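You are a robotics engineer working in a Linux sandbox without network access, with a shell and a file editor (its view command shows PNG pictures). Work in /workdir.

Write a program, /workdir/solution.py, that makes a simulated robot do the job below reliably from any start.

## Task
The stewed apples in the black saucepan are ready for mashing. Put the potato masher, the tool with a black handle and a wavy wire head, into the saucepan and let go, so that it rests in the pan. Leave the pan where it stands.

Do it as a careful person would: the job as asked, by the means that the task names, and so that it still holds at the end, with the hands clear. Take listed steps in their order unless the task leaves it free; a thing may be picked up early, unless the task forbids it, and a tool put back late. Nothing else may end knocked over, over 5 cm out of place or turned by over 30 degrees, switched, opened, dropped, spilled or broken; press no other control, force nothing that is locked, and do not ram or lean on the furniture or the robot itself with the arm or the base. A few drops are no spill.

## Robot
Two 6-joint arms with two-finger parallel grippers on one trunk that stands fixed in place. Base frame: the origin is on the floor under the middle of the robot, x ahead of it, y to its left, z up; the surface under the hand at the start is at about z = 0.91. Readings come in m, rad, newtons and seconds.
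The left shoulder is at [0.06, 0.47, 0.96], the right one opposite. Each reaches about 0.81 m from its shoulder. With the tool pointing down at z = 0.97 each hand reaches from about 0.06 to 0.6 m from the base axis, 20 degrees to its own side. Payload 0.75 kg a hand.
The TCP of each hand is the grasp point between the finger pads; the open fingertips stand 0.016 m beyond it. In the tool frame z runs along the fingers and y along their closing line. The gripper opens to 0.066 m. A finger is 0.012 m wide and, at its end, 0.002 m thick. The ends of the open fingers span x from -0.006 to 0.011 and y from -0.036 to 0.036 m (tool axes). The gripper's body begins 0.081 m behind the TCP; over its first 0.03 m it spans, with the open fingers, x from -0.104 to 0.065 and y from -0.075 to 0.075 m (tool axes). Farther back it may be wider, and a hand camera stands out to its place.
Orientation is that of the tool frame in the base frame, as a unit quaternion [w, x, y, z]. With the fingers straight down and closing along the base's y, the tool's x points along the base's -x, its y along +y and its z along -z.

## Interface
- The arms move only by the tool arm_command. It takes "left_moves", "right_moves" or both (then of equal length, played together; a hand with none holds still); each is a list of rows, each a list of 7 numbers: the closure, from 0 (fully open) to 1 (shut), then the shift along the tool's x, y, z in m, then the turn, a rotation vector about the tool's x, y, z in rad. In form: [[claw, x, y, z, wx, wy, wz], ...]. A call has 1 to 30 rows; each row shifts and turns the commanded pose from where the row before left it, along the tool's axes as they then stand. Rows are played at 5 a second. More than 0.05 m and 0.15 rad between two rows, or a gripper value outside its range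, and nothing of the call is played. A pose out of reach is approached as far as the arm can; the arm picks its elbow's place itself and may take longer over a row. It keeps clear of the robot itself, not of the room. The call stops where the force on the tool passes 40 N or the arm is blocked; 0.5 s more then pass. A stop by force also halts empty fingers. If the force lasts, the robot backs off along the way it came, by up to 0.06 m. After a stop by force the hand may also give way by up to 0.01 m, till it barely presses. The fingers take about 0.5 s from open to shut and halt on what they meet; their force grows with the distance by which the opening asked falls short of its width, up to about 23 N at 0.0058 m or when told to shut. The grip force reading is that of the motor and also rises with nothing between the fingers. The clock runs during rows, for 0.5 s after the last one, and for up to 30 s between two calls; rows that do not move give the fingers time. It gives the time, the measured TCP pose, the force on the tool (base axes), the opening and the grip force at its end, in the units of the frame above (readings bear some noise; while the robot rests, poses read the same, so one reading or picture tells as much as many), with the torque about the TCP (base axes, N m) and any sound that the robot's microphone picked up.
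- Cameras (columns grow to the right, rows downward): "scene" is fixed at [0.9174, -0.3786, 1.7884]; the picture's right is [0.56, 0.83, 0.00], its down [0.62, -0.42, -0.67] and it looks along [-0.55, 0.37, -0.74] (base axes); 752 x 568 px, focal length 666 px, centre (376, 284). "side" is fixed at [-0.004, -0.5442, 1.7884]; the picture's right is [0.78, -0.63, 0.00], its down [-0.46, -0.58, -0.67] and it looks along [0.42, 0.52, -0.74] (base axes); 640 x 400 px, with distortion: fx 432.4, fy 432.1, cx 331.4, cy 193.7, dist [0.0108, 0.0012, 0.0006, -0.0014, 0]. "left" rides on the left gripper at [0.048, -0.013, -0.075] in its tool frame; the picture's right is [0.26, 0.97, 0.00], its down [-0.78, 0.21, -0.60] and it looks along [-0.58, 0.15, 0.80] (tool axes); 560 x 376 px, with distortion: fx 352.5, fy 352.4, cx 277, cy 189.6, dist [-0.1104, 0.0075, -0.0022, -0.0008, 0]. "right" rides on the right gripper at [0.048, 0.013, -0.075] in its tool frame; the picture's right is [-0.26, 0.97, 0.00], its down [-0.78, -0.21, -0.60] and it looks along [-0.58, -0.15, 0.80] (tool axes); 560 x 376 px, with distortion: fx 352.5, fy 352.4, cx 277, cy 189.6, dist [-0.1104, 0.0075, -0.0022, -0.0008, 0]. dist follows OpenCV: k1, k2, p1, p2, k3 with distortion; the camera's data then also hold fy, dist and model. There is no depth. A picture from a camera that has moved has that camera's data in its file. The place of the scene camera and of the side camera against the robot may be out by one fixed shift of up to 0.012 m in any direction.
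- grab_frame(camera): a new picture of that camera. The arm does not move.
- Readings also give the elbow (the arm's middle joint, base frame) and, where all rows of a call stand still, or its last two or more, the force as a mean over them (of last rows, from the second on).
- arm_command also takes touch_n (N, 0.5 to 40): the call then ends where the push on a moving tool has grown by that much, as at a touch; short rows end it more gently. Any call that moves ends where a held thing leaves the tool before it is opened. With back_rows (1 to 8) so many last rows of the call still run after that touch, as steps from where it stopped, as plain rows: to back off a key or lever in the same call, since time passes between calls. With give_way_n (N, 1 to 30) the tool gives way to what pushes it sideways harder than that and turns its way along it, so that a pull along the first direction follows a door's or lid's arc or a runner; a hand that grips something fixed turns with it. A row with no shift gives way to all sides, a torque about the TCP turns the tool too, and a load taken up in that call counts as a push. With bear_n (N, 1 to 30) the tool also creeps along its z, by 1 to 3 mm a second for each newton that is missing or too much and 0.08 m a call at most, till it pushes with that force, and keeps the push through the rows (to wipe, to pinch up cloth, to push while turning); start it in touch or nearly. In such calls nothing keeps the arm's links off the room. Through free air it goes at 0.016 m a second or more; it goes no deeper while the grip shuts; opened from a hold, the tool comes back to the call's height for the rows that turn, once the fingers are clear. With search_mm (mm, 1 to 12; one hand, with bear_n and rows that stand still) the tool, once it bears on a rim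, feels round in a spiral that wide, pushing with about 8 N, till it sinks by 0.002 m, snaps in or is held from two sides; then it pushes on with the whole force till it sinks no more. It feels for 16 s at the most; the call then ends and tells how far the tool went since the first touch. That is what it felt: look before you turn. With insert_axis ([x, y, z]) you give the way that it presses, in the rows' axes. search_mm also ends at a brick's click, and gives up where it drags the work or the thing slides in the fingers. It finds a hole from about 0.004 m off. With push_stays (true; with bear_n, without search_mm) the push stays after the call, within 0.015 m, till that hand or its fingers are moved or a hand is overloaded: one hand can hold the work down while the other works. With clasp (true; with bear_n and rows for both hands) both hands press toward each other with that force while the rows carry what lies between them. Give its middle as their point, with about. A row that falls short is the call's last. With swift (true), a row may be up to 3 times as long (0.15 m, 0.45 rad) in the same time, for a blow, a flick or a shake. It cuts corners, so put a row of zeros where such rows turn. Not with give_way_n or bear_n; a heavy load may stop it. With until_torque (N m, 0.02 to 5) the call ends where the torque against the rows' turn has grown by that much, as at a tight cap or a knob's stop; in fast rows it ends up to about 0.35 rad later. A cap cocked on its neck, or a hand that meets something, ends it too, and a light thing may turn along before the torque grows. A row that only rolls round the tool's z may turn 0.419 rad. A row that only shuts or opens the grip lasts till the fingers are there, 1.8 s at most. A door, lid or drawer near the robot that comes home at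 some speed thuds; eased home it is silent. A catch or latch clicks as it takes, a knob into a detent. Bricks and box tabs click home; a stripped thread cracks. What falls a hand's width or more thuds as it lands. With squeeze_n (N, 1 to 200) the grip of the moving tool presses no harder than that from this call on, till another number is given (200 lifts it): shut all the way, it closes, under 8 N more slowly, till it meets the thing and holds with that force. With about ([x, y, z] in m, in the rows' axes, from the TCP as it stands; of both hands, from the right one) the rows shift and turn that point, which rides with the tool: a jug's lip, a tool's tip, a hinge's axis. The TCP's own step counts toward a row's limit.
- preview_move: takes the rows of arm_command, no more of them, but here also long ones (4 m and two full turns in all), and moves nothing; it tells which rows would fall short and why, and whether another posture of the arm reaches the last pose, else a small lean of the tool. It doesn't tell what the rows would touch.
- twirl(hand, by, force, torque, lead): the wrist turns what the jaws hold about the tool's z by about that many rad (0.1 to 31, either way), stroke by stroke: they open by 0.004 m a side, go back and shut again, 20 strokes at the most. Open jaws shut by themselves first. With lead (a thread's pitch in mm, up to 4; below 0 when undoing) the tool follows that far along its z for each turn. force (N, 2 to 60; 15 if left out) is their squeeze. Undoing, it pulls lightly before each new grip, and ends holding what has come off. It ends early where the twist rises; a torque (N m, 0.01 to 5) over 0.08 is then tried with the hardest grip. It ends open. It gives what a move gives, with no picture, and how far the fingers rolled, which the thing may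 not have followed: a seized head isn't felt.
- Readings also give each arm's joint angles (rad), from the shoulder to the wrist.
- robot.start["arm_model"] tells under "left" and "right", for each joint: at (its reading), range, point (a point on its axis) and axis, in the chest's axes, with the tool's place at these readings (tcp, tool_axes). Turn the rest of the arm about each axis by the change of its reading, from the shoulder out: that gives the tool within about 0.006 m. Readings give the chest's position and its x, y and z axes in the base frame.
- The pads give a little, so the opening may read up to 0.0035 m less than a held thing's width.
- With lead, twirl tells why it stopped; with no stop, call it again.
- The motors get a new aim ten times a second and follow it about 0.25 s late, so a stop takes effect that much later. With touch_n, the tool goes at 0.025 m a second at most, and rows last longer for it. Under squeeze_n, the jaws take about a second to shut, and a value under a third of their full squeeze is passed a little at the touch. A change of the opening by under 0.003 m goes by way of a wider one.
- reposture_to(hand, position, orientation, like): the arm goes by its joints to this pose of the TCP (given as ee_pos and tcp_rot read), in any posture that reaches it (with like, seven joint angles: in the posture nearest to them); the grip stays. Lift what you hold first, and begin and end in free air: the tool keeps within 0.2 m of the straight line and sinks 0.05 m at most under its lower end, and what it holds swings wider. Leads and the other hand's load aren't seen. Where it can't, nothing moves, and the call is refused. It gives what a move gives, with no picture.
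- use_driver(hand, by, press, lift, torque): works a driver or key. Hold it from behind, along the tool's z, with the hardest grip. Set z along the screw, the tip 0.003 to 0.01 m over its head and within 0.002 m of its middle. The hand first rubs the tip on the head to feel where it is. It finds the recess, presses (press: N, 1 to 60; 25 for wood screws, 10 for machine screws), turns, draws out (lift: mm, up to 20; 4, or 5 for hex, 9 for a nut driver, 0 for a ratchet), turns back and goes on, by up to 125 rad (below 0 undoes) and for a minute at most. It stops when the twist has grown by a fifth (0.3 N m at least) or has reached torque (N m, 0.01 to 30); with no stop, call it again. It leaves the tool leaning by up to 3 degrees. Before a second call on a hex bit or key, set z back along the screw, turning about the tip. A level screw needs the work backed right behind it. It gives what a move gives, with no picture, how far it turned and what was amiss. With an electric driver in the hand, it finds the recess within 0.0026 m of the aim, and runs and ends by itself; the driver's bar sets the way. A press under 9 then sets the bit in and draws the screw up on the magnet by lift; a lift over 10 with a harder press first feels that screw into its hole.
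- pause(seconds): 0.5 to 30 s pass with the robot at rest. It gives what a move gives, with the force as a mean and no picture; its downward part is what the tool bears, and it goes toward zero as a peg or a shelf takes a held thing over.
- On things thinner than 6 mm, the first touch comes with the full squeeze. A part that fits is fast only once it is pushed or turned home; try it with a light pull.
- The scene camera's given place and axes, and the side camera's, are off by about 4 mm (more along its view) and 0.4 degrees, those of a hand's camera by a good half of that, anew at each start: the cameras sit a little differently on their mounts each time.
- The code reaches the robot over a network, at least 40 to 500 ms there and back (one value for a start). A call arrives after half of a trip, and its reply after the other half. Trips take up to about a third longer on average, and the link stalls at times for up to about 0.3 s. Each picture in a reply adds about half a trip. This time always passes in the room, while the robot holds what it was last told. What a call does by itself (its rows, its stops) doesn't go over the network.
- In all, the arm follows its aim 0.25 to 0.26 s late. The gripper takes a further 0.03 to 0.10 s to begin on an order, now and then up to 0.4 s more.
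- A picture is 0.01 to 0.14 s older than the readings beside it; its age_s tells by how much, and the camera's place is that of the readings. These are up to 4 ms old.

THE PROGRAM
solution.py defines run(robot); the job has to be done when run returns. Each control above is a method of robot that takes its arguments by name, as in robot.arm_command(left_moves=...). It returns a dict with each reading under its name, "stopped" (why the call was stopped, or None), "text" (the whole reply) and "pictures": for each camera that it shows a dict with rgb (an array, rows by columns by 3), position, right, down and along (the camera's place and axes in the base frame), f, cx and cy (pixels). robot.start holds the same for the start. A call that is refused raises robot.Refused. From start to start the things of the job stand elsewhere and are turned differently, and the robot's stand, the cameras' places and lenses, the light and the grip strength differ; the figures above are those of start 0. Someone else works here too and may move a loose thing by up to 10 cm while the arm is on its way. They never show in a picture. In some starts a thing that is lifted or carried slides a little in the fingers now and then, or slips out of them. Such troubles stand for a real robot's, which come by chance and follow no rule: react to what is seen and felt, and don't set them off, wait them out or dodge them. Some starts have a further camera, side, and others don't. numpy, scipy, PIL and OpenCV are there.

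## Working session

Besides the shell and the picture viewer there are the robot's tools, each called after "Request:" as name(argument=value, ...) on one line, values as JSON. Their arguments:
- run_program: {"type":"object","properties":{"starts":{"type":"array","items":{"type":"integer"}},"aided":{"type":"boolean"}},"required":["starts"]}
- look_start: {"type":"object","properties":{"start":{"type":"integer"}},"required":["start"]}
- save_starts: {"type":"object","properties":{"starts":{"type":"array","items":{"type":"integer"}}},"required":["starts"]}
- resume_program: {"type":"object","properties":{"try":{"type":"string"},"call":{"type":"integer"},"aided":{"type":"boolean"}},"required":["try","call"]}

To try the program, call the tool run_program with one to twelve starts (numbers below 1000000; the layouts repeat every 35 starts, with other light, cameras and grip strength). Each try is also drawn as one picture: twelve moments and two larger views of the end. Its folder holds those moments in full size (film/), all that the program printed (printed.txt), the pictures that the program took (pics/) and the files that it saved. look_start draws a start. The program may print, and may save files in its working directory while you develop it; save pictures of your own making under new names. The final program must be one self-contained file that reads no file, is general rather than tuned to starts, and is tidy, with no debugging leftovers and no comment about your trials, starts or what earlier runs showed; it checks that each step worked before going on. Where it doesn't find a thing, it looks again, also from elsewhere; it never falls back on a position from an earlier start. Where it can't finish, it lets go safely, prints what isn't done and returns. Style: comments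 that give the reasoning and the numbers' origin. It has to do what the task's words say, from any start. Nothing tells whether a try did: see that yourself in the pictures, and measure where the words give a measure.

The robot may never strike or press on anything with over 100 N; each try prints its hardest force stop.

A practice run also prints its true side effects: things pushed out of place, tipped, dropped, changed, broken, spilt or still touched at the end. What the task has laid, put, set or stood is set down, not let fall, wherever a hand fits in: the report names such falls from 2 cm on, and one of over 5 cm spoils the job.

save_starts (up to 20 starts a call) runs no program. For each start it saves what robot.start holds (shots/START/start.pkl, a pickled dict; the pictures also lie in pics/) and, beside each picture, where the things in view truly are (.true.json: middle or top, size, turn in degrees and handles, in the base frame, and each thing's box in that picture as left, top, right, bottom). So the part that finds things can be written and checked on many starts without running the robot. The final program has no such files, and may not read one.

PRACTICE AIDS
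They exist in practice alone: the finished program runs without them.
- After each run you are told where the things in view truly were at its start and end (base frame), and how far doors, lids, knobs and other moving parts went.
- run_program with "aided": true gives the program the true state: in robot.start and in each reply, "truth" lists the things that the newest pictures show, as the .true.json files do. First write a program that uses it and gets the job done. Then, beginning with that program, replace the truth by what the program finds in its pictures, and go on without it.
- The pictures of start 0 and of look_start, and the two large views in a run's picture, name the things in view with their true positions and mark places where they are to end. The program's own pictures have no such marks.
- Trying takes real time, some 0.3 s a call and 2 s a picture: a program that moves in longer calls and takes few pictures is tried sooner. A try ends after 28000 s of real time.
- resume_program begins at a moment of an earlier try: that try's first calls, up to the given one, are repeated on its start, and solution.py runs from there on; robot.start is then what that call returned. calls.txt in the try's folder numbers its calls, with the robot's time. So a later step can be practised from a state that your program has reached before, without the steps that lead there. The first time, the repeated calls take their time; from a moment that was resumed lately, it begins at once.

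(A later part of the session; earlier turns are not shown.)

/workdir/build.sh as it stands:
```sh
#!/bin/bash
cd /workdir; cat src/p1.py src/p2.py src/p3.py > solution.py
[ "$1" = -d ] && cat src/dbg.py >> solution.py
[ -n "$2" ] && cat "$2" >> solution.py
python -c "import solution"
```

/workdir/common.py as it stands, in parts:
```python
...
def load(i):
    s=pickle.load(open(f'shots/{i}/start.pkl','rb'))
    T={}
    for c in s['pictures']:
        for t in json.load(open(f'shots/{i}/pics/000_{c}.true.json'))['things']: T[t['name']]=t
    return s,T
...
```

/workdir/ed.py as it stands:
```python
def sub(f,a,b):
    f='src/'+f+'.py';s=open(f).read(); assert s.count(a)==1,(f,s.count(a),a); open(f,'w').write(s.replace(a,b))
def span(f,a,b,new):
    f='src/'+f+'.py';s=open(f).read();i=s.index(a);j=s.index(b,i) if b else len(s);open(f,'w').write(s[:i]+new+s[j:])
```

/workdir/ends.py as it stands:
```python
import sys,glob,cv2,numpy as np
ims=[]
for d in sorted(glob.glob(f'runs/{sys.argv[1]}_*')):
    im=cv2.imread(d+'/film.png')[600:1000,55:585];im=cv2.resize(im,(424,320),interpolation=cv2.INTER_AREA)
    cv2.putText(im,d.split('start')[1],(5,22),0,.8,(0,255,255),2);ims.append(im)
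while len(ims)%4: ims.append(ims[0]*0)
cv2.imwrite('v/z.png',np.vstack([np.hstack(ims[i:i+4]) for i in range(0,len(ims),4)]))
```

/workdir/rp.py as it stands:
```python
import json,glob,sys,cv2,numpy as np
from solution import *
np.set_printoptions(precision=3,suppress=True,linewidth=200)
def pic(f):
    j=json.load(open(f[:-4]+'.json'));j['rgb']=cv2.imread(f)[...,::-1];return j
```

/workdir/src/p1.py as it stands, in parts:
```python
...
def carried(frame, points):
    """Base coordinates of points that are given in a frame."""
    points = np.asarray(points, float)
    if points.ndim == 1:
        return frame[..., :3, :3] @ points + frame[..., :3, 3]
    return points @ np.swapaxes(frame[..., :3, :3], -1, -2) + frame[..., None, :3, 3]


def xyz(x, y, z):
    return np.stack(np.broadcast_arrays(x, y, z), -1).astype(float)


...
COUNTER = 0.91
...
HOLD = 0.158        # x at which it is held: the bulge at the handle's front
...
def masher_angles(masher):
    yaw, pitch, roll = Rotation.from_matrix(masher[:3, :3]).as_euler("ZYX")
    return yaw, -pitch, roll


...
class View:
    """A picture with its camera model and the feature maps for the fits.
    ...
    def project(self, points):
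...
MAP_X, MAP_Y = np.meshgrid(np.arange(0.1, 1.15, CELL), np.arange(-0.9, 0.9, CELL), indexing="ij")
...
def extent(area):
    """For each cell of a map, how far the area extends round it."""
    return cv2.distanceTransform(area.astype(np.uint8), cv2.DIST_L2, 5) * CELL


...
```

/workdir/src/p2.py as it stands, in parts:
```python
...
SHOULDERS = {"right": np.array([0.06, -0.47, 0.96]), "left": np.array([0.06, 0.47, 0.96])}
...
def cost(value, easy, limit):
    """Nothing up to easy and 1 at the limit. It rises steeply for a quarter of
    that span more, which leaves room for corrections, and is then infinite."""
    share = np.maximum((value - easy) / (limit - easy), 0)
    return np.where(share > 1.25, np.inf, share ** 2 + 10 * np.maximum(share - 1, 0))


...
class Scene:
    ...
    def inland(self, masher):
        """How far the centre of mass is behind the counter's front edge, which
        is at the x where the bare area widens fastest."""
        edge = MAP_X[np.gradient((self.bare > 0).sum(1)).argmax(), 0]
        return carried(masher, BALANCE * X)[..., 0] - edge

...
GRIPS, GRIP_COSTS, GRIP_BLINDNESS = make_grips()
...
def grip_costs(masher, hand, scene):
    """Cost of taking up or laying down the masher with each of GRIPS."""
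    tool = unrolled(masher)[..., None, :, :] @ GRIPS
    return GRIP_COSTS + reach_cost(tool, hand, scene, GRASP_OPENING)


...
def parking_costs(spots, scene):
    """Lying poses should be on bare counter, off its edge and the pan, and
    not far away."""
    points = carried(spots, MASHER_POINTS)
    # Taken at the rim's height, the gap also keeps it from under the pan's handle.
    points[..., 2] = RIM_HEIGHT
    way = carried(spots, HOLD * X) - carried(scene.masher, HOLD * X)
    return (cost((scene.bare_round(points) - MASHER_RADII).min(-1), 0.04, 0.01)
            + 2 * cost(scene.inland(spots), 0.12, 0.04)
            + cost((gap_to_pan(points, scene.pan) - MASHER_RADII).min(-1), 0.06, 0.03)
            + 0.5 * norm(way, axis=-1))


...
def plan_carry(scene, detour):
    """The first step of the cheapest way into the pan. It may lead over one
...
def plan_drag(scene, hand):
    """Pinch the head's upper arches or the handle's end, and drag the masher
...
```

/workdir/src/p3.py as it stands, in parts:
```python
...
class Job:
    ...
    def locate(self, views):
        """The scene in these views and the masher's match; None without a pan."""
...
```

Request:
run_program(starts=[3611,3648,3833,107,108,110,114,125,128,137], aided=true)

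```text
start 3611: the program ran to its end; ended at 70 s after 33 calls; force stops 0; side effects: none; picture: runs/023_start3611/film.png
truly, at the start (base frame, m): potato masher middle [0.412, -0.117, 0.939], turned 81.0 degrees; saucepan middle [0.405, 0.093, 0.981], turned -87.0 degrees; blender plug middle [0.63, 0.447, 0.978], turned 0.0 degrees; lid middle [0.6, 0.68, 1.002], turned 90.0 degrees; back right burner knob middle [0.617, -0.415, 0.926], turned to 0.0 degrees (shut 0.0, open 245.0); honey jar middle [0.6, 0.68, 0.958], turned 90.0 degrees; front right burner knob middle [0.617, -0.315, 0.926], turned to 230.0 degrees (shut 0.0, open 245.0)
truly, at the end (base frame, m): potato masher middle [0.471, 0.072, 1.013], turned 137.0 degrees; saucepan middle [0.405, 0.093, 0.981], turned -87.0 degrees; blender plug middle [0.63, 0.447, 0.978], turned 0.0 degrees; back right burner knob middle [0.617, -0.415, 0.926], turned to 0.0 degrees (shut 0.0, open 245.0); front right burner knob middle [0.617, -0.315, 0.926], turned to 230.0 degrees (shut 0.0, open 245.0)
truly, parts that move: back right burner knob turns from 0 (shut) to 245 (open) degrees: 0 at the start, 0 to 0 on the way, 0 at the end; front right burner knob turns from 0 (shut) to 245 (open) degrees: 230 at the start, 230 to 230 on the way, 230 at the end; blender rotor turns from 0 (shut) to 360 (open) degrees: 0 at the start, 0 to 0 on the way, 0 at the end
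Done: the masher rests in the saucepan.

start 3648: the program ran to its end; ended at 80 s after 31 calls; force stops 0; side effects: none; picture: runs/023_start3648/film.png
truly, at the start (base frame, m): potato masher middle [0.418, -0.238, 0.939], turned 145.0 degrees; saucepan middle [0.404, 0.051, 0.981], turned -85.0 degrees; lid middle [0.6, 0.58, 1.002], turned 90.0 degrees; honey jar middle [0.6, 0.58, 0.958], turned 90.0 degrees; blender plug middle [0.63, 0.347, 0.978], turned 0.0 degrees; back right burner knob middle [0.617, -0.515, 0.926], turned to 0.0 degrees (shut 0.0, open 245.0); front right burner knob middle [0.617, -0.415, 0.926], turned to 230.0 degrees (shut 0.0, open 245.0)
truly, at the end (base frame, m): potato masher middle [0.507, 0.02, 1.015], turned -139.0 degrees; saucepan middle [0.404, 0.051, 0.981], turned -85.0 degrees; lid middle [0.6, 0.58, 1.002], turned 90.0 degrees; honey jar middle [0.6, 0.58, 0.958], turned 90.0 degrees; blender plug middle [0.63, 0.347, 0.978], turned 0.0 degrees; back right burner knob middle [0.617, -0.515, 0.926], turned to 0.0 degrees (shut 0.0, open 245.0); front right burner knob middle [0.617, -0.415, 0.926], turned to 230.0 degrees (shut 0.0, open 245.0)
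truly, parts that move: back right burner knob turns from 0 (shut) to 245 (open) degrees: 0 at the start, 0 to 0 on the way, 0 at the end; front right burner knob turns from 0 (shut) to 245 (open) degrees: 230 at the start, 230 to 230 on the way, 230 at the end; blender rotor turns from 0 (shut) to 360 (open) degrees: 0 at the start, 0 to 0 on the way, 0 at the end
Done: the masher rests in the saucepan.

start 3833: the program ran to its end; ended at 173 s after 63 calls; force stops 0; side effects: none; picture: runs/023_start3833/film.png
truly, at the start (base frame, m): potato masher middle [0.619, -0.183, 0.939], turned -80.0 degrees; saucepan middle [0.309, 0.139, 0.981], turned -82.0 degrees; lid middle [0.6, 0.63, 1.002], turned 90.0 degrees; blender plug middle [0.63, 0.397, 0.978], turned 0.0 degrees; back right burner knob middle [0.617, -0.465, 0.926], turned to 0.0 degrees (shut 0.0, open 245.0); honey jar middle [0.6, 0.63, 0.958], turned 90.0 degrees; front right burner knob middle [0.617, -0.365, 0.926], turned to 230.0 degrees (shut 0.0, open 245.0)
truly, at the end (base frame, m): potato masher middle [0.413, 0.171, 1.017], turned -26.0 degrees; saucepan middle [0.309, 0.139, 0.981], turned -82.0 degrees; lid middle [0.6, 0.63, 1.002], turned 90.0 degrees; blender plug middle [0.63, 0.397, 0.978], turned 0.0 degrees; honey jar middle [0.6, 0.63, 0.958], turned 90.0 degrees; back right burner knob middle [0.617, -0.465, 0.926], turned to 0.0 degrees (shut 0.0, open 245.0); front right burner knob middle [0.617, -0.365, 0.926], turned to 230.0 degrees (shut 0.0, open 245.0)
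truly, parts that move: back right burner knob turns from 0 (shut) to 245 (open) degrees: 0 at the start, 0 to 0 on the way, 0 at the end; front right burner knob turns from 0 (shut) to 245 (open) degrees: 230 at the start, 230 to 230 on the way, 230 at the end; blender rotor turns from 0 (shut) to 360 (open) degrees: 0 at the start, 0 to 0 on the way, 0 at the end
Trying again: the masher slipped out of the fingers
Done: the masher rests in the saucepan.

start 107: the program ran to its end; ended at 124 s after 50 calls; force stops 0; side effects: none; picture: runs/023_start107/film.png
truly, at the start (base frame, m): potato masher middle [0.593, -0.186, 0.939], turned 65.0 degrees; saucepan middle [0.468, 0.067, 0.981], turned -84.0 degrees; lid middle [0.65, 0.63, 1.002], turned 90.0 degrees; blender plug middle [0.68, 0.397, 0.978], turned 0.0 degrees; back right burner knob middle [0.667, -0.465, 0.926], turned to 0.0 degrees (shut 0.0, open 245.0); honey jar middle [0.65, 0.63, 0.958], turned 90.0 degrees; front right burner knob middle [0.667, -0.365, 0.926], turned to 230.0 degrees (shut 0.0, open 245.0)
truly, at the end (base frame, m): potato masher middle [0.557, 0.099, 1.018], turned 1.0 degrees; saucepan middle [0.468, 0.067, 0.981], turned -84.0 degrees; lid middle [0.65, 0.63, 1.002], turned 90.0 degrees; blender plug middle [0.68, 0.397, 0.978], turned 0.0 degrees; honey jar middle [0.65, 0.63, 0.958], turned 90.0 degrees; back right burner knob middle [0.667, -0.465, 0.926], turned to 0.0 degrees (shut 0.0, open 245.0)
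truly, parts that move: back right burner knob turns from 0 (shut) to 245 (open) degrees: 0 at the start, 0 to 0 on the way, 0 at the end; front right burner knob turns from 0 (shut) to 245 (open) degrees: 230 at the start, 230 to 230 on the way, 230 at the end; blender rotor turns from 0 (shut) to 360 (open) degrees: 0 at the start, 0 to 0 on the way, 0 at the end
Done: the masher rests in the saucepan.

start 108: the program ran to its end; ended at 187 s after 65 calls; force stops 0; side effects: none; picture: runs/023_start108/film.png
truly, at the start (base frame, m): potato masher middle [0.588, -0.143, 0.939], turned -95.0 degrees; saucepan middle [0.41, 0.087, 0.981], turned -105.0 degrees; lid middle [0.6, 0.63, 1.002], turned 90.0 degrees; blender plug middle [0.63, 0.397, 0.978], turned 0.0 degrees; back right burner knob middle [0.617, -0.465, 0.926], turned to 0.0 degrees (shut 0.0, open 245.0); honey jar middle [0.6, 0.63, 0.958], turned 90.0 degrees; front right burner knob middle [0.617, -0.365, 0.926], turned to 230.0 degrees (shut 0.0, open 245.0)
truly, at the end (base frame, m): potato masher middle [0.506, 0.023, 1.014], turned -147.0 degrees; saucepan middle [0.41, 0.087, 0.981], turned -105.0 degrees; lid middle [0.6, 0.63, 1.002], turned 90.0 degrees; blender plug middle [0.63, 0.397, 0.978], turned 0.0 degrees; back right burner knob middle [0.617, -0.465, 0.926], turned to 0.0 degrees (shut 0.0, open 245.0); honey jar middle [0.6, 0.63, 0.958], turned 90.0 degrees; front right burner knob middle [0.617, -0.365, 0.926], turned to 230.0 degrees (shut 0.0, open 245.0)
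truly, parts that move: back right burner knob turns from 0 (shut) to 245 (open) degrees: 0 at the start, 0 to 0 on the way, 0 at the end; front right burner knob turns from 0 (shut) to 245 (open) degrees: 230 at the start, 230 to 230 on the way, 230 at the end; blender rotor turns from 0 (shut) to 360 (open) degrees: 0 at the start, 0 to 0 on the way, 0 at the end; oven knob turns from 0 (shut) to 245 (open) degrees: 0 at the start, 0 to 0 on the way, 0 at the end
Trying again: the masher slipped out of the fingers
Done: the masher rests in the saucepan.

start 110: the program ran to its end; ended at 193 s after 67 calls; force stops 0; side effects: none; picture: runs/023_start110/film.png
truly, at the start (base frame, m): potato masher middle [0.722, -0.186, 0.941], turned -140.0 degrees; saucepan middle [0.407, 0.115, 0.981], turned -92.0 degrees; lid middle [0.6, 0.63, 1.002], turned 90.0 degrees; blender plug middle [0.63, 0.397, 0.978], turned 0.0 degrees; back right burner knob middle [0.617, -0.465, 0.926], turned to 0.0 degrees (shut 0.0, open 245.0); honey jar middle [0.6, 0.63, 0.958], turned 90.0 degrees; front right burner knob middle [0.617, -0.365, 0.926], turned to 230.0 degrees (shut 0.0, open 245.0)
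truly, at the end (base frame, m): potato masher middle [0.511, 0.129, 1.017], turned -20.0 degrees; saucepan middle [0.407, 0.115, 0.981], turned -92.0 degrees; lid middle [0.6, 0.63, 1.002], turned 90.0 degrees; blender plug middle [0.63, 0.397, 0.978], turned 0.0 degrees; back right burner knob middle [0.617, -0.465, 0.926], turned to 0.0 degrees (shut 0.0, open 245.0); honey jar middle [0.6, 0.63, 0.958], turned 90.0 degrees; front right burner knob middle [0.617, -0.365, 0.926], turned to 230.0 degrees (shut 0.0, open 245.0)
truly, parts that move: back right burner knob turns from 0 (shut) to 245 (open) degrees: 0 at the start, 0 to 0 on the way, 0 at the end; front right burner knob turns from 0 (shut) to 245 (open) degrees: 230 at the start, 230 to 230 on the way, 230 at the end; blender rotor turns from 0 (shut) to 360 (open) degrees: 0 at the start, 0 to 0 on the way, 0 at the end
Done: the masher rests in the saucepan.

start 114: the program ran to its end; ended at 225 s after 78 calls; force stops 0; side effects: none; picture: runs/023_start114/film.png
truly, at the start (base frame, m): potato masher middle [0.52, -0.107, 0.939], turned 115.0 degrees; saucepan middle [0.503, 0.15, 0.981], turned -84.0 degrees
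truly, at the end (base frame, m): potato masher middle [0.605, 0.18, 1.017], turned 6.0 degrees; saucepan middle [0.503, 0.15, 0.981], turned -84.0 degrees
truly, parts that move: front right burner knob turns from 0 (shut) to 245 (open) degrees: 230 at the start, 230 to 230 on the way, 230 at the end; back right burner knob turns from 0 (shut) to 245 (open) degrees: 0 at the start, 0 to 0 on the way, 0 at the end; blender rotor turns from 0 (shut) to 360 (open) degrees: 0 at the start, 0 to 0 on the way, 0 at the end
Done: the masher rests in the saucepan.

start 125: the program ran to its end; ended at 145 s after 56 calls; force stops 3, the hardest at 40 N; side effects: none; picture: runs/023_start125/film.png
truly, at the start (base frame, m): potato masher middle [0.614, -0.168, 0.939], turned -89.0 degrees; saucepan middle [0.399, 0.085, 0.981], turned -92.0 degrees; lid middle [0.6, 0.63, 1.002], turned 90.0 degrees; blender plug middle [0.63, 0.397, 0.978], turned 0.0 degrees; back right burner knob middle [0.617, -0.465, 0.926], turned to 0.0 degrees (shut 0.0, open 245.0); honey jar middle [0.6, 0.63, 0.958], turned 90.0 degrees; front right burner knob middle [0.617, -0.365, 0.926], turned to 230.0 degrees (shut 0.0, open 245.0)
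truly, at the end (base frame, m): potato masher middle [0.481, 0.102, 1.018], turned 0.0 degrees; saucepan middle [0.399, 0.085, 0.981], turned -92.0 degrees; blender plug middle [0.63, 0.397, 0.978], turned 0.0 degrees; back right burner knob middle [0.617, -0.465, 0.926], turned to 0.0 degrees (shut 0.0, open 245.0); front right burner knob middle [0.617, -0.365, 0.926], turned to 230.0 degrees (shut 0.0, open 245.0)
truly, parts that move: back right burner knob turns from 0 (shut) to 245 (open) degrees: 0 at the start, 0 to 0 on the way, 0 at the end; front right burner knob turns from 0 (shut) to 245 (open) degrees: 230 at the start, 230 to 230 on the way, 230 at the end; blender rotor turns from 0 (shut) to 360 (open) degrees: 0 at the start, 0 to 0 on the way, 0 at the end
Done: the masher rests in the saucepan.

start 128: the program ran to its end; ended at 278 s after 100 calls; force stops 1, the hardest at 40 N; side effects: none; picture: runs/023_start128/film.png
truly, at the start (base frame, m): potato masher middle [0.579, -0.151, 0.939], turned -80.0 degrees; saucepan middle [0.472, 0.208, 0.981], turned -160.0 degrees; lid middle [0.65, 0.63, 1.002], turned 90.0 degrees; blender plug middle [0.68, 0.397, 0.978], turned 0.0 degrees; back right burner knob middle [0.667, -0.465, 0.926], turned to 0.0 degrees (shut 0.0, open 245.0); honey jar middle [0.65, 0.63, 0.958], turned 90.0 degrees; front right burner knob middle [0.667, -0.365, 0.926], turned to 230.0 degrees (shut 0.0, open 245.0)
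truly, at the end (base frame, m): potato masher middle [0.467, 0.133, 1.019], turned 51.0 degrees; saucepan middle [0.472, 0.208, 0.981], turned -160.0 degrees; blender plug middle [0.68, 0.397, 0.978], turned 0.0 degrees; back right burner knob middle [0.667, -0.465, 0.926], turned to 0.0 degrees (shut 0.0, open 245.0)
truly, parts that move: back right burner knob turns from 0 (shut) to 245 (open) degrees: 0 at the start, 0 to 0 on the way, 0 at the end; front right burner knob turns from 0 (shut) to 245 (open) degrees: 230 at the start, 230 to 230 on the way, 230 at the end; blender rotor turns from 0 (shut) to 360 (open) degrees: 0 at the start, 0 to 0 on the way, 0 at the end
Trying again: the masher slipped out of the fingers
Trying again: the masher slipped out of the fingers
Trying again: the masher slipped out of the fingers
Done: the masher rests in the saucepan.

start 137: the program ran to its end; ended at 231 s after 80 calls; force stops 0; side effects: none; picture: runs/023_start137/film.png
truly, at the start (base frame, m): potato masher middle [0.931, -0.211, 0.939], turned -75.0 degrees; saucepan middle [0.455, -0.066, 0.981], turned -66.0 degrees
truly, at the end (base frame, m): potato masher middle [0.512, -0.016, 1.004], turned -117.0 degrees; saucepan middle [0.455, -0.066, 0.981], turned -66.0 degrees
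truly, parts that move: front right burner knob turns from 0 (shut) to 245 (open) degrees: 230 at the start, 230 to 230 on the way, 230 at the end; back right burner knob turns from 0 (shut) to 245 (open) degrees: 0 at the start, 0 to 0 on the way, 0 at the end; blender rotor turns from 0 (shut) to 360 (open) degrees: 0 at the start, 0 to 0 on the way, 0 at the end; oven knob turns from 0 (shut) to 245 (open) degrees: 0 at the start, 0 to 0 on the way, 0 at the end
Trying again: the masher slipped out of the fingers
Done: the masher rests in the saucepan.
```

```bash
cd /workdir; export OMP_NUM_THREADS=1; python ev.py 023_start128 023_start125 023_start137 023_start114 2>&1 | cut -c1-190; python ends.py 023
```

```text
== 023_start128
  2 locate 0.70 [ 576 -158  949] [10 -3  1] err [-3 -7 10]
  2 plan 3.58 right (-42 0 -1) park [ 425 -100] 120 
  11 park/travel/follow/track/play row 19 (right hand): the held thing left the tool; the commanded of 30 [-10.  -7.  -3.] [ 0.58  0.48  1.2   0.18  1.05 -0.63]
  16 locate 0.70 [ 468 -213  945] [48 -4  1] err [-6 -7  6]
  16 plan 3.40 right (-34 0 -1) park [ 400 -100] 105 
  25 park/travel/follow/track/play row 7 (right hand): the held thing left the tool; the commanded  of 14 [-6. -4. -0.] [ 0.56  0.27  1.62  0.37  0.79 -0.87]
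  30 locate 0.66 [ 456 -224  945] [49 -4  1] err [-7 -8  6]
  30 plan 3.24 right (-34 0 -1) park [ 400 -100] 105 
  48 locate 0.62 [ 403 -141  943] [101  -3   0] err [-9 -7  4]
  48 plan 1.43 left (30 -8 1)  
  62 put_in/travel/follow/track/play row 9 (left hand): the held thing left the tool; the commanded p of 29 [ 3. -4.  8.] [ 1.    0.49  0.84  0.08  0.91 -0.41]
  67 locate 0.61 [ 406 -167  943] [100  -4   0] err [-9 -7  4]
  67 plan 2.97 left (30 -16 1)  
  81 put_in/travel/follow/track/play row 3 (left hand): the force on the tool passed its limit at 40  of 27 [-17.  31.  -6.] [ 1.06  0.91  0.64 -0.08  0.94 -0.36]
  91 rim 0.76 held 0.56 d [ 0 -1  2] margin 0 m est 44 true 48 z 1048
  93 rim 0.83 held 0.45 d [ 0 -1 -2] margin 14 m est 31 true 33 z 1025
  100 locate 0.51 [ 462  129 1027] [145  19  -7] err [-5 -4  8]
== 023_start125
  2 locate 0.54 [ 615 -167  943] [ 1 -4  0] err [1 1 4]
  2 plan 3.44 right (-42 0 -1) park [ 375 -125] 135 
  20 locate 0.60 [ 405 -154  940] [139  -6  -1] err [-3  0  1]
  20 plan 1.62 left (30 8 1)  
  33 put_in/travel/follow/track/play row 3 (left hand): the force on the tool passed its limit at 40  of 24 [-12.  24.  -7.] [ 1.08  0.88  0.58 -0.06  1.05  0.36]
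  34 put_in/travel/follow/track/play row 3 (left hand): the force on the tool passed its limit at 40  of 25 [-15.  29.  -7.] [ 1.08  0.86  0.61 -0.04  1.04  0.36]
  35 put_in/travel/follow/track/play row 4 (left hand): the force on the tool passed its limit at 40  of 25 [-12.  24.  -9.] [ 1.08  0.82  0.64 -0.06  1.02  0.37]
  44 rim 0.73 held 0.52 d [ 3  2 -1] margin 2 m est 44 true 44 z 1032
  46 rim 0.81 held 0.42 d [ 1  0 -1] margin 10 m est 35 true 34 z 1020
  49 rim 0.70 held 0.42 d [ 0  0 -1] margin 14 m est 31 true 30 z 1018
  56 locate 0.69 [ 479  104 1020] [ 98  21 -21] err [-2  2  2]
== 023_start137
  2 locate 0.64 [ 927 -210  938] [15 -4  0] err [-4  1 -1]
  2 plan 5.24 right (-73 9 -1)  drag
  15 locate 0.63 [ 646 -269  940] [12 -4  0] err [-7  1  1]
  15 plan 2.39 right (-42 0 -1) park [ 575 -375] -75 
  32 locate 0.69 [ 556 -337  942] [-74  -4   0] err [-8 -2  3]
  32 plan 1.00 right (22 8 1)  
  45 put_in/travel/follow/track/play row 11 (right hand): the held thing left the tool; the commanded of 21 [6. 1. 6.] [ 0.19  0.29  1.06  0.35  1.32 -1.85]
  50 locate 0.56 [ 536 -254  946] [-51  -7  58] err [-16  -6   9]
  50 plan 1.25 right (22 8 1)  
  71 rim 0.71 held 0.65 d [ 3  3 -3] margin 0 m est 45 true 52 z 1027
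  73 rim 0.78 held 0.52 d [ 0 -2  1] margin 15 m est 31 true 38 z 1006
  80 locate 0.56 [ 511  -10 1021] [144  22  22] err [-1  6 17]
== 023_start114
  2 locate 0.46 [ 519 -110  942] [-155   -4    1] err [-1 -3  3]
  2 plan 0.41 right (-10 0 1)  drag
  14 locate 0.47 [ 591 -134  943] [-152   -4    1] err [ 0 -3  4]
  14 plan 4.22 right (22 0 1) park [ 525 -275] 105 
  31 locate 0.62 [ 530 -298  941] [101  -3  -1] err [-2 -1  2]
  31 plan 3.19 right (-42 0 -1) park [475 -50] 105 
  48 locate 0.58 [484 -85 941] [100  -4  -1] err [-2  0  2]
  48 plan 1.18 left (30 -8 1)  
  69 rim 0.57 held 0.46 d [3 3 0] margin 1 m est 45 true 43 z 1037
  71 rim 0.62 held 0.40 d [-1  1 -2] margin 13 m est 33 true 30 z 1024
  78 locate 0.67 [ 605  176 1020] [85 23 29] err [ 0 -4  3]
```

```bash
cd /workdir; export OMP_NUM_THREADS=1; python - <<'E'
from ed import *
sub('p2','2 * cost(scene.inland(spots), 0.12, 0.04)','2 * cost(scene.inland(spots), 0.10, 0.04)')
E
./build.sh; cat > t22.py <<'E'
from rp import *
import pickle
R=pickle.load(open('scenes.pkl','rb'));B=pickle.load(open('bares.pkl','rb'))
def one(n,b):
    sc=Scene(R[n%35][0],R[n%35][1],extent(b));q=plan_carry(sc,1.);g=min(grip_costs(sc.masher,h,sc).min() for h in SHOULDERS)
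    gi=np.abs(GRIPS-q.grip).sum((1,2)).argmin()
    return 'best %.2f used %.2f carry %.1f p%2.0f drag %.2f'%(g,grip_costs(sc.masher,q.hand,sc)[gi],q.cost,100*sc.inland(q.parking) if q.parking is not None else 0,plan_drag(sc,'right').cost)
def job(n): return '%4d %s | %s'%(n,one(n,np.any(B[n],0)),one(n,B[n][0]))
if __name__=='__main__':
    from multiprocessing import Pool
    for a in Pool(2).map(job,[2,3537,3,4,74,5,9,44,3833,20,3870,3907,23,24,94]): print(a)
E
python t22.py
```

```text
   2 best 0.00 used 0.00 carry 2.5 p 7 drag 0.05 | best 0.00 used 0.00 carry 3.2 p 7 drag 0.05
3537 best 0.00 used 0.09 carry 2.8 p 7 drag 0.05 | best 0.00 used 0.34 carry 3.6 p 0 drag 1.57
   3 best 0.29 used 0.29 carry 3.2 p21 drag 0.34 | best 0.29 used 0.29 carry 3.2 p21 drag 0.34
   4 best 0.40 used 0.40 carry 2.1 p 9 drag 0.38 | best 0.40 used 0.40 carry 4.3 p 4 drag 0.95
  74 best 0.40 used 0.40 carry 4.3 p 4 drag 0.74 | best 0.40 used 0.40 carry 5.5 p 5 drag 1.24
   5 best inf used inf carry inf p 0 drag 0.78 | best inf used inf carry inf p 0 drag 0.79
   9 best 0.00 used 0.00 carry 3.1 p11 drag 0.30 | best 0.00 used 0.27 carry 3.3 p 6 drag 0.30
  44 best 0.00 used 0.00 carry 3.1 p11 drag 0.30 | best 0.00 used 0.00 carry 3.1 p 9 drag 0.30
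3833 best 0.08 used 0.08 carry 2.7 p 8 drag 0.39 | best 0.08 used 0.08 carry 2.7 p 8 drag 0.39
  20 best 0.18 used 0.18 carry 2.5 p 8 drag 0.34 | best 0.18 used 0.18 carry 3.0 p 7 drag 2.00
3870 best 0.18 used 0.18 carry 3.1 p 6 drag 0.47 | best 0.18 used 0.18 carry 3.8 p10 drag 0.99
3907 best 0.01 used 0.01 carry 1.2 p10 drag 0.04 | best 0.01 used 0.01 carry 4.5 p 6 drag 1.28
  23 best 0.00 used 0.00 carry 3.2 p 7 drag 0.35 | best 0.00 used 0.00 carry 3.2 p 7 drag 0.35
  24 best 1.35 used 1.35 carry 4.1 p19 drag 0.39 | best 1.35 used 1.35 carry 4.1 p19 drag 0.39
  94 best 1.35 used 1.35 carry 4.1 p19 drag 0.39 | best 1.35 used 1.35 carry 4.1 p19 drag 0.39
```

```bash
cd /workdir; cat > exp3.py <<'E'

_init=Job.__init__
def _i(s,r):
    _init(s,r);s.cameras=["scene"]
Job.__init__=_i
E
./build.sh -d exp3.py
```

```text
(no output)
```

Request:
run_program(starts=[141,144,145,147,149,157,163,166,171,172], aided=true)

```text
start 141: the program ran to its end; ended at 115 s after 49 calls; force stops 0; side effects: none; picture: runs/024_start141/film.png
truly, at the start (base frame, m): potato masher middle [0.456, -0.162, 0.939], turned 121.0 degrees; saucepan middle [0.456, 0.166, 0.981], turned -92.0 degrees; blender plug middle [0.68, 0.447, 0.978], turned 0.0 degrees; lid middle [0.65, 0.68, 1.002], turned 90.0 degrees; back right burner knob middle [0.667, -0.415, 0.926], turned to 0.0 degrees (shut 0.0, open 245.0)
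truly, at the end (base frame, m): potato masher middle [0.538, 0.182, 1.016], turned 2.0 degrees; saucepan middle [0.456, 0.166, 0.981], turned -92.0 degrees; blender plug middle [0.68, 0.447, 0.978], turned 0.0 degrees; back right burner knob middle [0.667, -0.415, 0.926], turned to 0.0 degrees (shut 0.0, open 245.0)
truly, parts that move: back right burner knob turns from 0 (shut) to 245 (open) degrees: 0 at the start, 0 to 0 on the way, 0 at the end; front right burner knob turns from 0 (shut) to 245 (open) degrees: 230 at the start, 230 to 230 on the way, 230 at the end; blender rotor turns from 0 (shut) to 360 (open) degrees: 0 at the start, 0 to 0 on the way, 0 at the end
Done: the masher rests in the saucepan.

start 144: the program ran to its end; ended at 104 s after 45 calls; force stops 0; side effects: none; picture: runs/024_start144/film.png
truly, at the start (base frame, m): potato masher middle [0.565, -0.127, 0.939], turned -114.0 degrees; saucepan middle [0.59, 0.1, 0.981], turned 90.0 degrees; blender plug middle [0.63, 0.447, 0.978], turned 0.0 degrees; lid middle [0.6, 0.68, 1.002], turned 90.0 degrees; back right burner knob middle [0.617, -0.415, 0.926], turned to 0.0 degrees (shut 0.0, open 245.0); honey jar middle [0.6, 0.68, 0.958], turned 90.0 degrees; front right burner knob middle [0.617, -0.315, 0.926], turned to 230.0 degrees (shut 0.0, open 245.0)
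truly, at the end (base frame, m): potato masher middle [0.488, 0.138, 1.015], turned 20.0 degrees; saucepan middle [0.59, 0.1, 0.981], turned 90.0 degrees; blender plug middle [0.63, 0.447, 0.978], turned 0.0 degrees; lid middle [0.6, 0.68, 1.002], turned 90.0 degrees; back right burner knob middle [0.617, -0.415, 0.926], turned to 0.0 degrees (shut 0.0, open 245.0); honey jar middle [0.6, 0.68, 0.958], turned 90.0 degrees; front right burner knob middle [0.617, -0.315, 0.926], turned to 230.0 degrees (shut 0.0, open 245.0)
truly, parts that move: back right burner knob turns from 0 (shut) to 245 (open) degrees: 0 at the start, 0 to 0 on the way, 0 at the end; front right burner knob turns from 0 (shut) to 245 (open) degrees: 230 at the start, 230 to 230 on the way, 230 at the end; blender rotor turns from 0 (shut) to 360 (open) degrees: 0 at the start, 0 to 0 on the way, 0 at the end
Done: the masher rests in the saucepan.

start 145: the program ran to its end; ended at 189 s after 70 calls; force stops 0; side effects: none; picture: runs/024_start145/film.png
truly, at the start (base frame, m): potato masher middle [0.722, -0.186, 0.941], turned -140.0 degrees; saucepan middle [0.407, 0.115, 0.981], turned -92.0 degrees; lid middle [0.6, 0.63, 1.002], turned 90.0 degrees; blender plug middle [0.63, 0.397, 0.978], turned 0.0 degrees; back right burner knob middle [0.617, -0.465, 0.926], turned to 0.0 degrees (shut 0.0, open 245.0); honey jar middle [0.6, 0.63, 0.958], turned 90.0 degrees; front right burner knob middle [0.617, -0.365, 0.926], turned to 230.0 degrees (shut 0.0, open 245.0)
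truly, at the end (base frame, m): potato masher middle [0.497, 0.138, 1.005], turned -178.0 degrees; saucepan middle [0.408, 0.115, 0.981], turned -92.0 degrees; lid middle [0.6, 0.63, 1.002], turned 90.0 degrees; blender plug middle [0.63, 0.397, 0.978], turned 0.0 degrees; honey jar middle [0.6, 0.63, 0.958], turned 90.0 degrees; back right burner knob middle [0.617, -0.465, 0.926], turned to 0.0 degrees (shut 0.0, open 245.0); front right burner knob middle [0.617, -0.365, 0.926], turned to 230.0 degrees (shut 0.0, open 245.0)
truly, parts that move: back right burner knob turns from 0 (shut) to 245 (open) degrees: 0 at the start, 0 to 0 on the way, 0 at the end; front right burner knob turns from 0 (shut) to 245 (open) degrees: 230 at the start, 230 to 230 on the way, 230 at the end; blender rotor turns from 0 (shut) to 360 (open) degrees: 0 at the start, 0 to 0 on the way, 0 at the end
Trying again: the fingers missed the masher
Done: the masher rests in the saucepan.

start 147: the program ran to its end; ended at 96 s after 45 calls; force stops 0; side effects: none; picture: runs/024_start147/film.png
truly, at the start (base frame, m): potato masher middle [0.52, -0.081, 0.939], turned 116.0 degrees; saucepan middle [0.492, 0.161, 0.981], turned -91.0 degrees; blender plug middle [0.68, 0.547, 0.978], turned 0.0 degrees
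truly, at the end (base frame, m): potato masher middle [0.578, 0.182, 1.018], turned 0.0 degrees; saucepan middle [0.492, 0.161, 0.981], turned -91.0 degrees; blender plug middle [0.68, 0.547, 0.978], turned 0.0 degrees
truly, parts that move: front right burner knob turns from 0 (shut) to 245 (open) degrees: 230 at the start, 230 to 230 on the way, 230 at the end; back right burner knob turns from 0 (shut) to 245 (open) degrees: 0 at the start, 0 to 0 on the way, 0 at the end; blender rotor turns from 0 (shut) to 360 (open) degrees: 0 at the start, 0 to 0 on the way, 0 at the end
Done: the masher rests in the saucepan.

start 149: the program ran to its end; ended at 492 s after 159 calls; force stops 0; side effects: none; picture: runs/024_start149/film.png
truly, at the start (base frame, m): potato masher middle [0.52, -0.107, 0.939], turned 115.0 degrees; saucepan middle [0.503, 0.15, 0.981], turned -84.0 degrees
truly, at the end (base frame, m): potato masher middle [0.519, -0.339, 0.939], turned 123.0 degrees; saucepan middle [0.503, 0.15, 0.981], turned -84.0 degrees
truly, parts that move: front right burner knob turns from 0 (shut) to 245 (open) degrees: 230 at the start, 230 to 230 on the way, 230 at the end; back right burner knob turns from 0 (shut) to 245 (open) degrees: 0 at the start, 0 to 0 on the way, 0 at the end
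Not done: the masher was not seen resting in the saucepan. The hands are empty.

start 157: the program ran to its end; ended at 148 s after 67 calls; force stops 0; side effects: none; picture: runs/024_start157/film.png
truly, at the start (base frame, m): potato masher middle [0.453, -0.263, 0.939], turned 89.0 degrees; saucepan middle [0.477, -0.014, 0.981], turned -104.0 degrees; lid middle [0.65, 0.58, 1.002], turned 90.0 degrees; honey jar middle [0.65, 0.58, 0.958], turned 90.0 degrees; back right burner knob middle [0.667, -0.515, 0.926], turned to 0.0 degrees (shut 0.0, open 245.0); front right burner knob middle [0.667, -0.415, 0.926], turned to 230.0 degrees (shut 0.0, open 245.0); blender plug middle [0.68, 0.347, 0.978], turned 0.0 degrees
truly, at the end (base frame, m): potato masher middle [0.557, -0.076, 1.016], turned -174.0 degrees; saucepan middle [0.477, -0.014, 0.981], turned -104.0 degrees; lid middle [0.65, 0.58, 1.002], turned 90.0 degrees; honey jar middle [0.65, 0.58, 0.958], turned 90.0 degrees; blender plug middle [0.68, 0.347, 0.978], turned 0.0 degrees; back right burner knob middle [0.667, -0.515, 0.926], turned to 0.0 degrees (shut 0.0, open 245.0); front right burner knob middle [0.667, -0.415, 0.926], turned to 230.0 degrees (shut 0.0, open 245.0)
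truly, parts that move: back right burner knob turns from 0 (shut) to 245 (open) degrees: 0 at the start, 0 to 0 on the way, 0 at the end; front right burner knob turns from 0 (shut) to 245 (open) degrees: 230 at the start, 230 to 230 on the way, 230 at the end; blender rotor turns from 0 (shut) to 360 (open) degrees: 0 at the start, 0 to 0 on the way, 0 at the end; oven knob turns from 0 (shut) to 245 (open) degrees: 0 at the start, 0 to 0 on the way, 0 at the end
Trying again: held like this, the masher can't be set into the pan
Done: the masher rests in the saucepan.

start 163: the program ran to its end; ended at 184 s after 73 calls; force stops 0; side effects: none; picture: runs/024_start163/film.png
truly, at the start (base frame, m): potato masher middle [0.579, -0.151, 0.939], turned -80.0 degrees; saucepan middle [0.472, 0.208, 0.981], turned -160.0 degrees; lid middle [0.65, 0.63, 1.002], turned 90.0 degrees; blender plug middle [0.68, 0.397, 0.978], turned 0.0 degrees; back right burner knob middle [0.667, -0.465, 0.926], turned to 0.0 degrees (shut 0.0, open 245.0); honey jar middle [0.65, 0.63, 0.958], turned 90.0 degrees; front right burner knob middle [0.667, -0.365, 0.926], turned to 230.0 degrees (shut 0.0, open 245.0)
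truly, at the end (base frame, m): potato masher middle [0.466, 0.132, 1.019], turned 49.0 degrees; saucepan middle [0.472, 0.208, 0.981], turned -160.0 degrees; lid middle [0.65, 0.63, 1.002], turned 90.0 degrees; blender plug middle [0.68, 0.397, 0.978], turned 0.0 degrees; honey jar middle [0.65, 0.63, 0.958], turned 90.0 degrees; back right burner knob middle [0.667, -0.465, 0.926], turned to 0.0 degrees (shut 0.0, open 245.0)
truly, parts that move: back right burner knob turns from 0 (shut) to 245 (open) degrees: 0 at the start, 0 to 0 on the way, 0 at the end; front right burner knob turns from 0 (shut) to 245 (open) degrees: 230 at the start, 230 to 230 on the way, 230 at the end; blender rotor turns from 0 (shut) to 360 (open) degrees: 0 at the start, 0 to 0 on the way, 0 at the end
Trying again: the masher slipped out of the fingers
Done: the masher rests in the saucepan.

start 166: the program ran to its end; ended at 99 s after 47 calls; force stops 0; side effects: none; picture: runs/024_start166/film.png
truly, at the start (base frame, m): potato masher middle [0.368, -0.126, 0.939], turned 148.0 degrees; saucepan middle [0.42, 0.207, 0.981], turned -68.0 degrees; blender plug middle [0.63, 0.497, 0.978], turned 0.0 degrees; back right burner knob middle [0.617, -0.365, 0.926], turned to 0.0 degrees (shut 0.0, open 245.0); lid middle [0.6, 0.73, 1.002], turned 90.0 degrees; oven knob middle [0.617, -0.655, 0.926], turned to 0.0 degrees (shut 0.0, open 245.0); front right burner knob middle [0.617, -0.265, 0.926], turned to 230.0 degrees (shut 0.0, open 245.0); honey jar middle [0.6, 0.73, 0.958], turned 90.0 degrees
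truly, at the end (base frame, m): potato masher middle [0.506, 0.263, 1.016], turned -3.0 degrees; saucepan middle [0.42, 0.207, 0.981], turned -68.0 degrees; blender plug middle [0.63, 0.497, 0.978], turned 0.0 degrees; back right burner knob middle [0.617, -0.365, 0.926], turned to 0.0 degrees (shut 0.0, open 245.0); oven knob middle [0.617, -0.655, 0.926], turned to 0.0 degrees (shut 0.0, open 245.0)
truly, parts that move: back right burner knob turns from 0 (shut) to 245 (open) degrees: 0 at the start, 0 to 0 on the way, 0 at the end; oven knob turns from 0 (shut) to 245 (open) degrees: 0 at the start, 0 to 0 on the way, 0 at the end; front right burner knob turns from 0 (shut) to 245 (open) degrees: 230 at the start, 230 to 230 on the way, 230 at the end; blender rotor turns from 0 (shut) to 360 (open) degrees: 0 at the start, 0 to 0 on the way, 0 at the end
Done: the masher rests in the saucepan.

start 171: the program ran to its end; ended at 91 s after 44 calls; force stops 0; side effects: none; picture: runs/024_start171/film.png
truly, at the start (base frame, m): potato masher middle [0.403, -0.213, 0.939], turned 167.0 degrees; saucepan middle [0.416, 0.131, 0.981], turned -71.0 degrees; lid middle [0.6, 0.63, 1.002], turned 90.0 degrees; blender plug middle [0.63, 0.397, 0.978], turned 0.0 degrees; back right burner knob middle [0.617, -0.465, 0.926], turned to 0.0 degrees (shut 0.0, open 245.0); honey jar middle [0.6, 0.63, 0.958], turned 90.0 degrees; front right burner knob middle [0.617, -0.365, 0.926], turned to 230.0 degrees (shut 0.0, open 245.0)
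truly, at the end (base frame, m): potato masher middle [0.49, 0.178, 1.015], turned 25.0 degrees; saucepan middle [0.416, 0.131, 0.981], turned -71.0 degrees; blender plug middle [0.63, 0.397, 0.978], turned 0.0 degrees; back right burner knob middle [0.617, -0.465, 0.926], turned to 0.0 degrees (shut 0.0, open 245.0); front right burner knob middle [0.617, -0.365, 0.926], turned to 230.0 degrees (shut 0.0, open 245.0)
truly, parts that move: back right burner knob turns from 0 (shut) to 245 (open) degrees: 0 at the start, 0 to 0 on the way, 0 at the end; front right burner knob turns from 0 (shut) to 245 (open) degrees: 230 at the start, 230 to 230 on the way, 230 at the end; blender rotor turns from 0 (shut) to 360 (open) degrees: 0 at the start, 0 to 0 on the way, 0 at the end
Done: the masher rests in the saucepan.

start 172: the program ran to its end; ended at 307 s after 116 calls; force stops 0; side effects: none; picture: runs/024_start172/film.png
truly, at the start (base frame, m): potato masher middle [0.931, -0.211, 0.939], turned -75.0 degrees; saucepan middle [0.455, -0.066, 0.981], turned -66.0 degrees
truly, at the end (base frame, m): potato masher middle [0.553, -0.068, 1.016], turned -146.0 degrees; saucepan middle [0.455, -0.066, 0.981], turned -66.0 degrees
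truly, parts that move: front right burner knob turns from 0 (shut) to 245 (open) degrees: 230 at the start, 230 to 230 on the way, 230 at the end; back right burner knob turns from 0 (shut) to 245 (open) degrees: 0 at the start, 0 to 0 on the way, 0 at the end; blender rotor turns from 0 (shut) to 360 (open) degrees: 0 at the start, 0 to 0 on the way, 0 at the end
Trying again: the masher slipped out of the fingers
Trying again: the masher slipped out of the fingers
Trying again: held like this, the masher can't be set into the pan
Done: the masher rests in the saucepan.
```

```bash
cd /workdir; export OMP_NUM_THREADS=1; python ev.py 024_start149 2>&1 | cut -c1-70 | paste - - ; python ev.py 024_start145 024_start172 | grep -E "==|plan" | cut -c1-70; python - <<'E'
from rp import *
import pickle
d='runs/024_start149/pics/'
class R: pass
r=R();r.start=pickle.load(open('shots/0/start.pkl','rb'));ims=[]
for f in sorted(glob.glob(d+'*scene.png'))[1:4]:
    j=Job(r);V={'scene':View(pic(f))};S,m=j.locate(V)
    px=V['scene'].project(xyz(MAP_X,MAP_Y,COUNTER));im=cv2.remap(cv2.imread(f),px,None,1);im[S.bare>0,1]=230
    ims.append(cv2.resize(im[30:160,60:260][::-1,::-1].copy(),None,fx=2,fy=2))
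    q=plan_carry(S,1);print(q.cost,q.hand,None if q.parking is None else (carried(q.parking,HOLD*X),np.degrees(masher_angles(q.parking)[0])))
ims.append(cv2.resize(cv2.imread(d+'000_scene.png'),(344,260)))
cv2.imwrite('v/z.png',np.hstack(ims))
E
```

```text
== 024_start149	  1 locate 0.57 [ 522 -101  938] [-155   -4    0] err [ 2  6 -1]
  1 plan 0.92 right (-10 0 1)  drag	  13 locate 0.58 [ 593 -129  938] [-152   -5    0] err [ 0  5 -1]
  13 plan 2.14 right (-2 0 1)  drag	  25 locate 0.66 [ 529 -313  939] [-152   -5    0] err [2 8 0]
  25 plan 1.11 right (-26 0 1)  drag	  36 locate 0.60 [ 524 -166  934] [-153   -5    0] err [-2  0 -5]
  36 plan 2.13 right (-10 0 1)  drag	  47 locate 0.64 [ 524 -276  933] [-148   -4    0] err [-1  0 -6]
  47 plan 0.77 right (-26 0 1)  drag	  58 locate 0.62 [ 530 -196  938] [-149   -5   -1] err [ 2  6 -1]
  58 plan 4.01 right (-26 0 1)  drag	  69 locate 0.65 [ 516 -275  938] [-148   -5    0] err [ 2  6 -1]
  69 plan 0.98 right (-26 0 1)  drag	  80 locate 0.65 [ 538 -161  938] [-149   -5    0] err [ 2  6 -1]
  80 plan 3.39 right (-10 0 1)  drag	  93 locate 0.63 [ 519 -318  939] [-149   -5    0] err [2 8 0]
  93 plan 0.64 right (-26 0 1)  drag	  104 locate 0.64 [ 546 -172  933] [-149   -4    0] err [-1  0 -6]
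  104 plan 1.33 right (-18 0 1)  drag	  115 locate 0.63 [ 522 -242  938] [-148   -4    0] err [ 2  6 -1]
  115 plan 0.73 right (-26 0 1)  drag	  126 locate 0.63 [ 547 -170  938] [-148   -5    0] err [ 2  6 -1]
  126 plan 0.96 right (-18 0 1)  drag	  138 locate 0.63 [ 522 -244  938] [-147   -4    0] err [ 2  7 -1]
  138 plan 0.72 right (-26 0 1)  drag	  149 locate 0.63 [ 547 -183  934] [-149   -4    0] err [ 0  1 -5]
  149 plan 1.42 right (-18 0 1)  drag	
== 024_start145
  1 plan 0.74 right (-1 48 1)  drag
  12 plan 0.43 right (-61 4 -1)  drag
  25 plan 3.13 right (-34 0 -1) park [400 -75] 135 
  42 plan 0.68 left (30 0 1)  
== 024_start172
  1 plan 4.47 right (-69 7 -1)  drag
  13 plan 2.24 right (-42 0 -1) park [ 550 -375] 105 
  26 plan 2.23 right (-42 0 -1) park [ 550 -375] 105 
  40 plan 2.21 right (-42 0 -1) park [ 575 -400] -75 
  59 plan 1.57 right (30 0 1)  
  89 plan 1.15 right (14 8 1)  
inf right None
8.92579422283779 right (array([ 0.45, -0.1 ,  0.93]), np.float64(119.99999999999999))
8.532970107296816 right (array([ 0.45, -0.1 ,  0.93]), np.float64(119.99999999999999))
```

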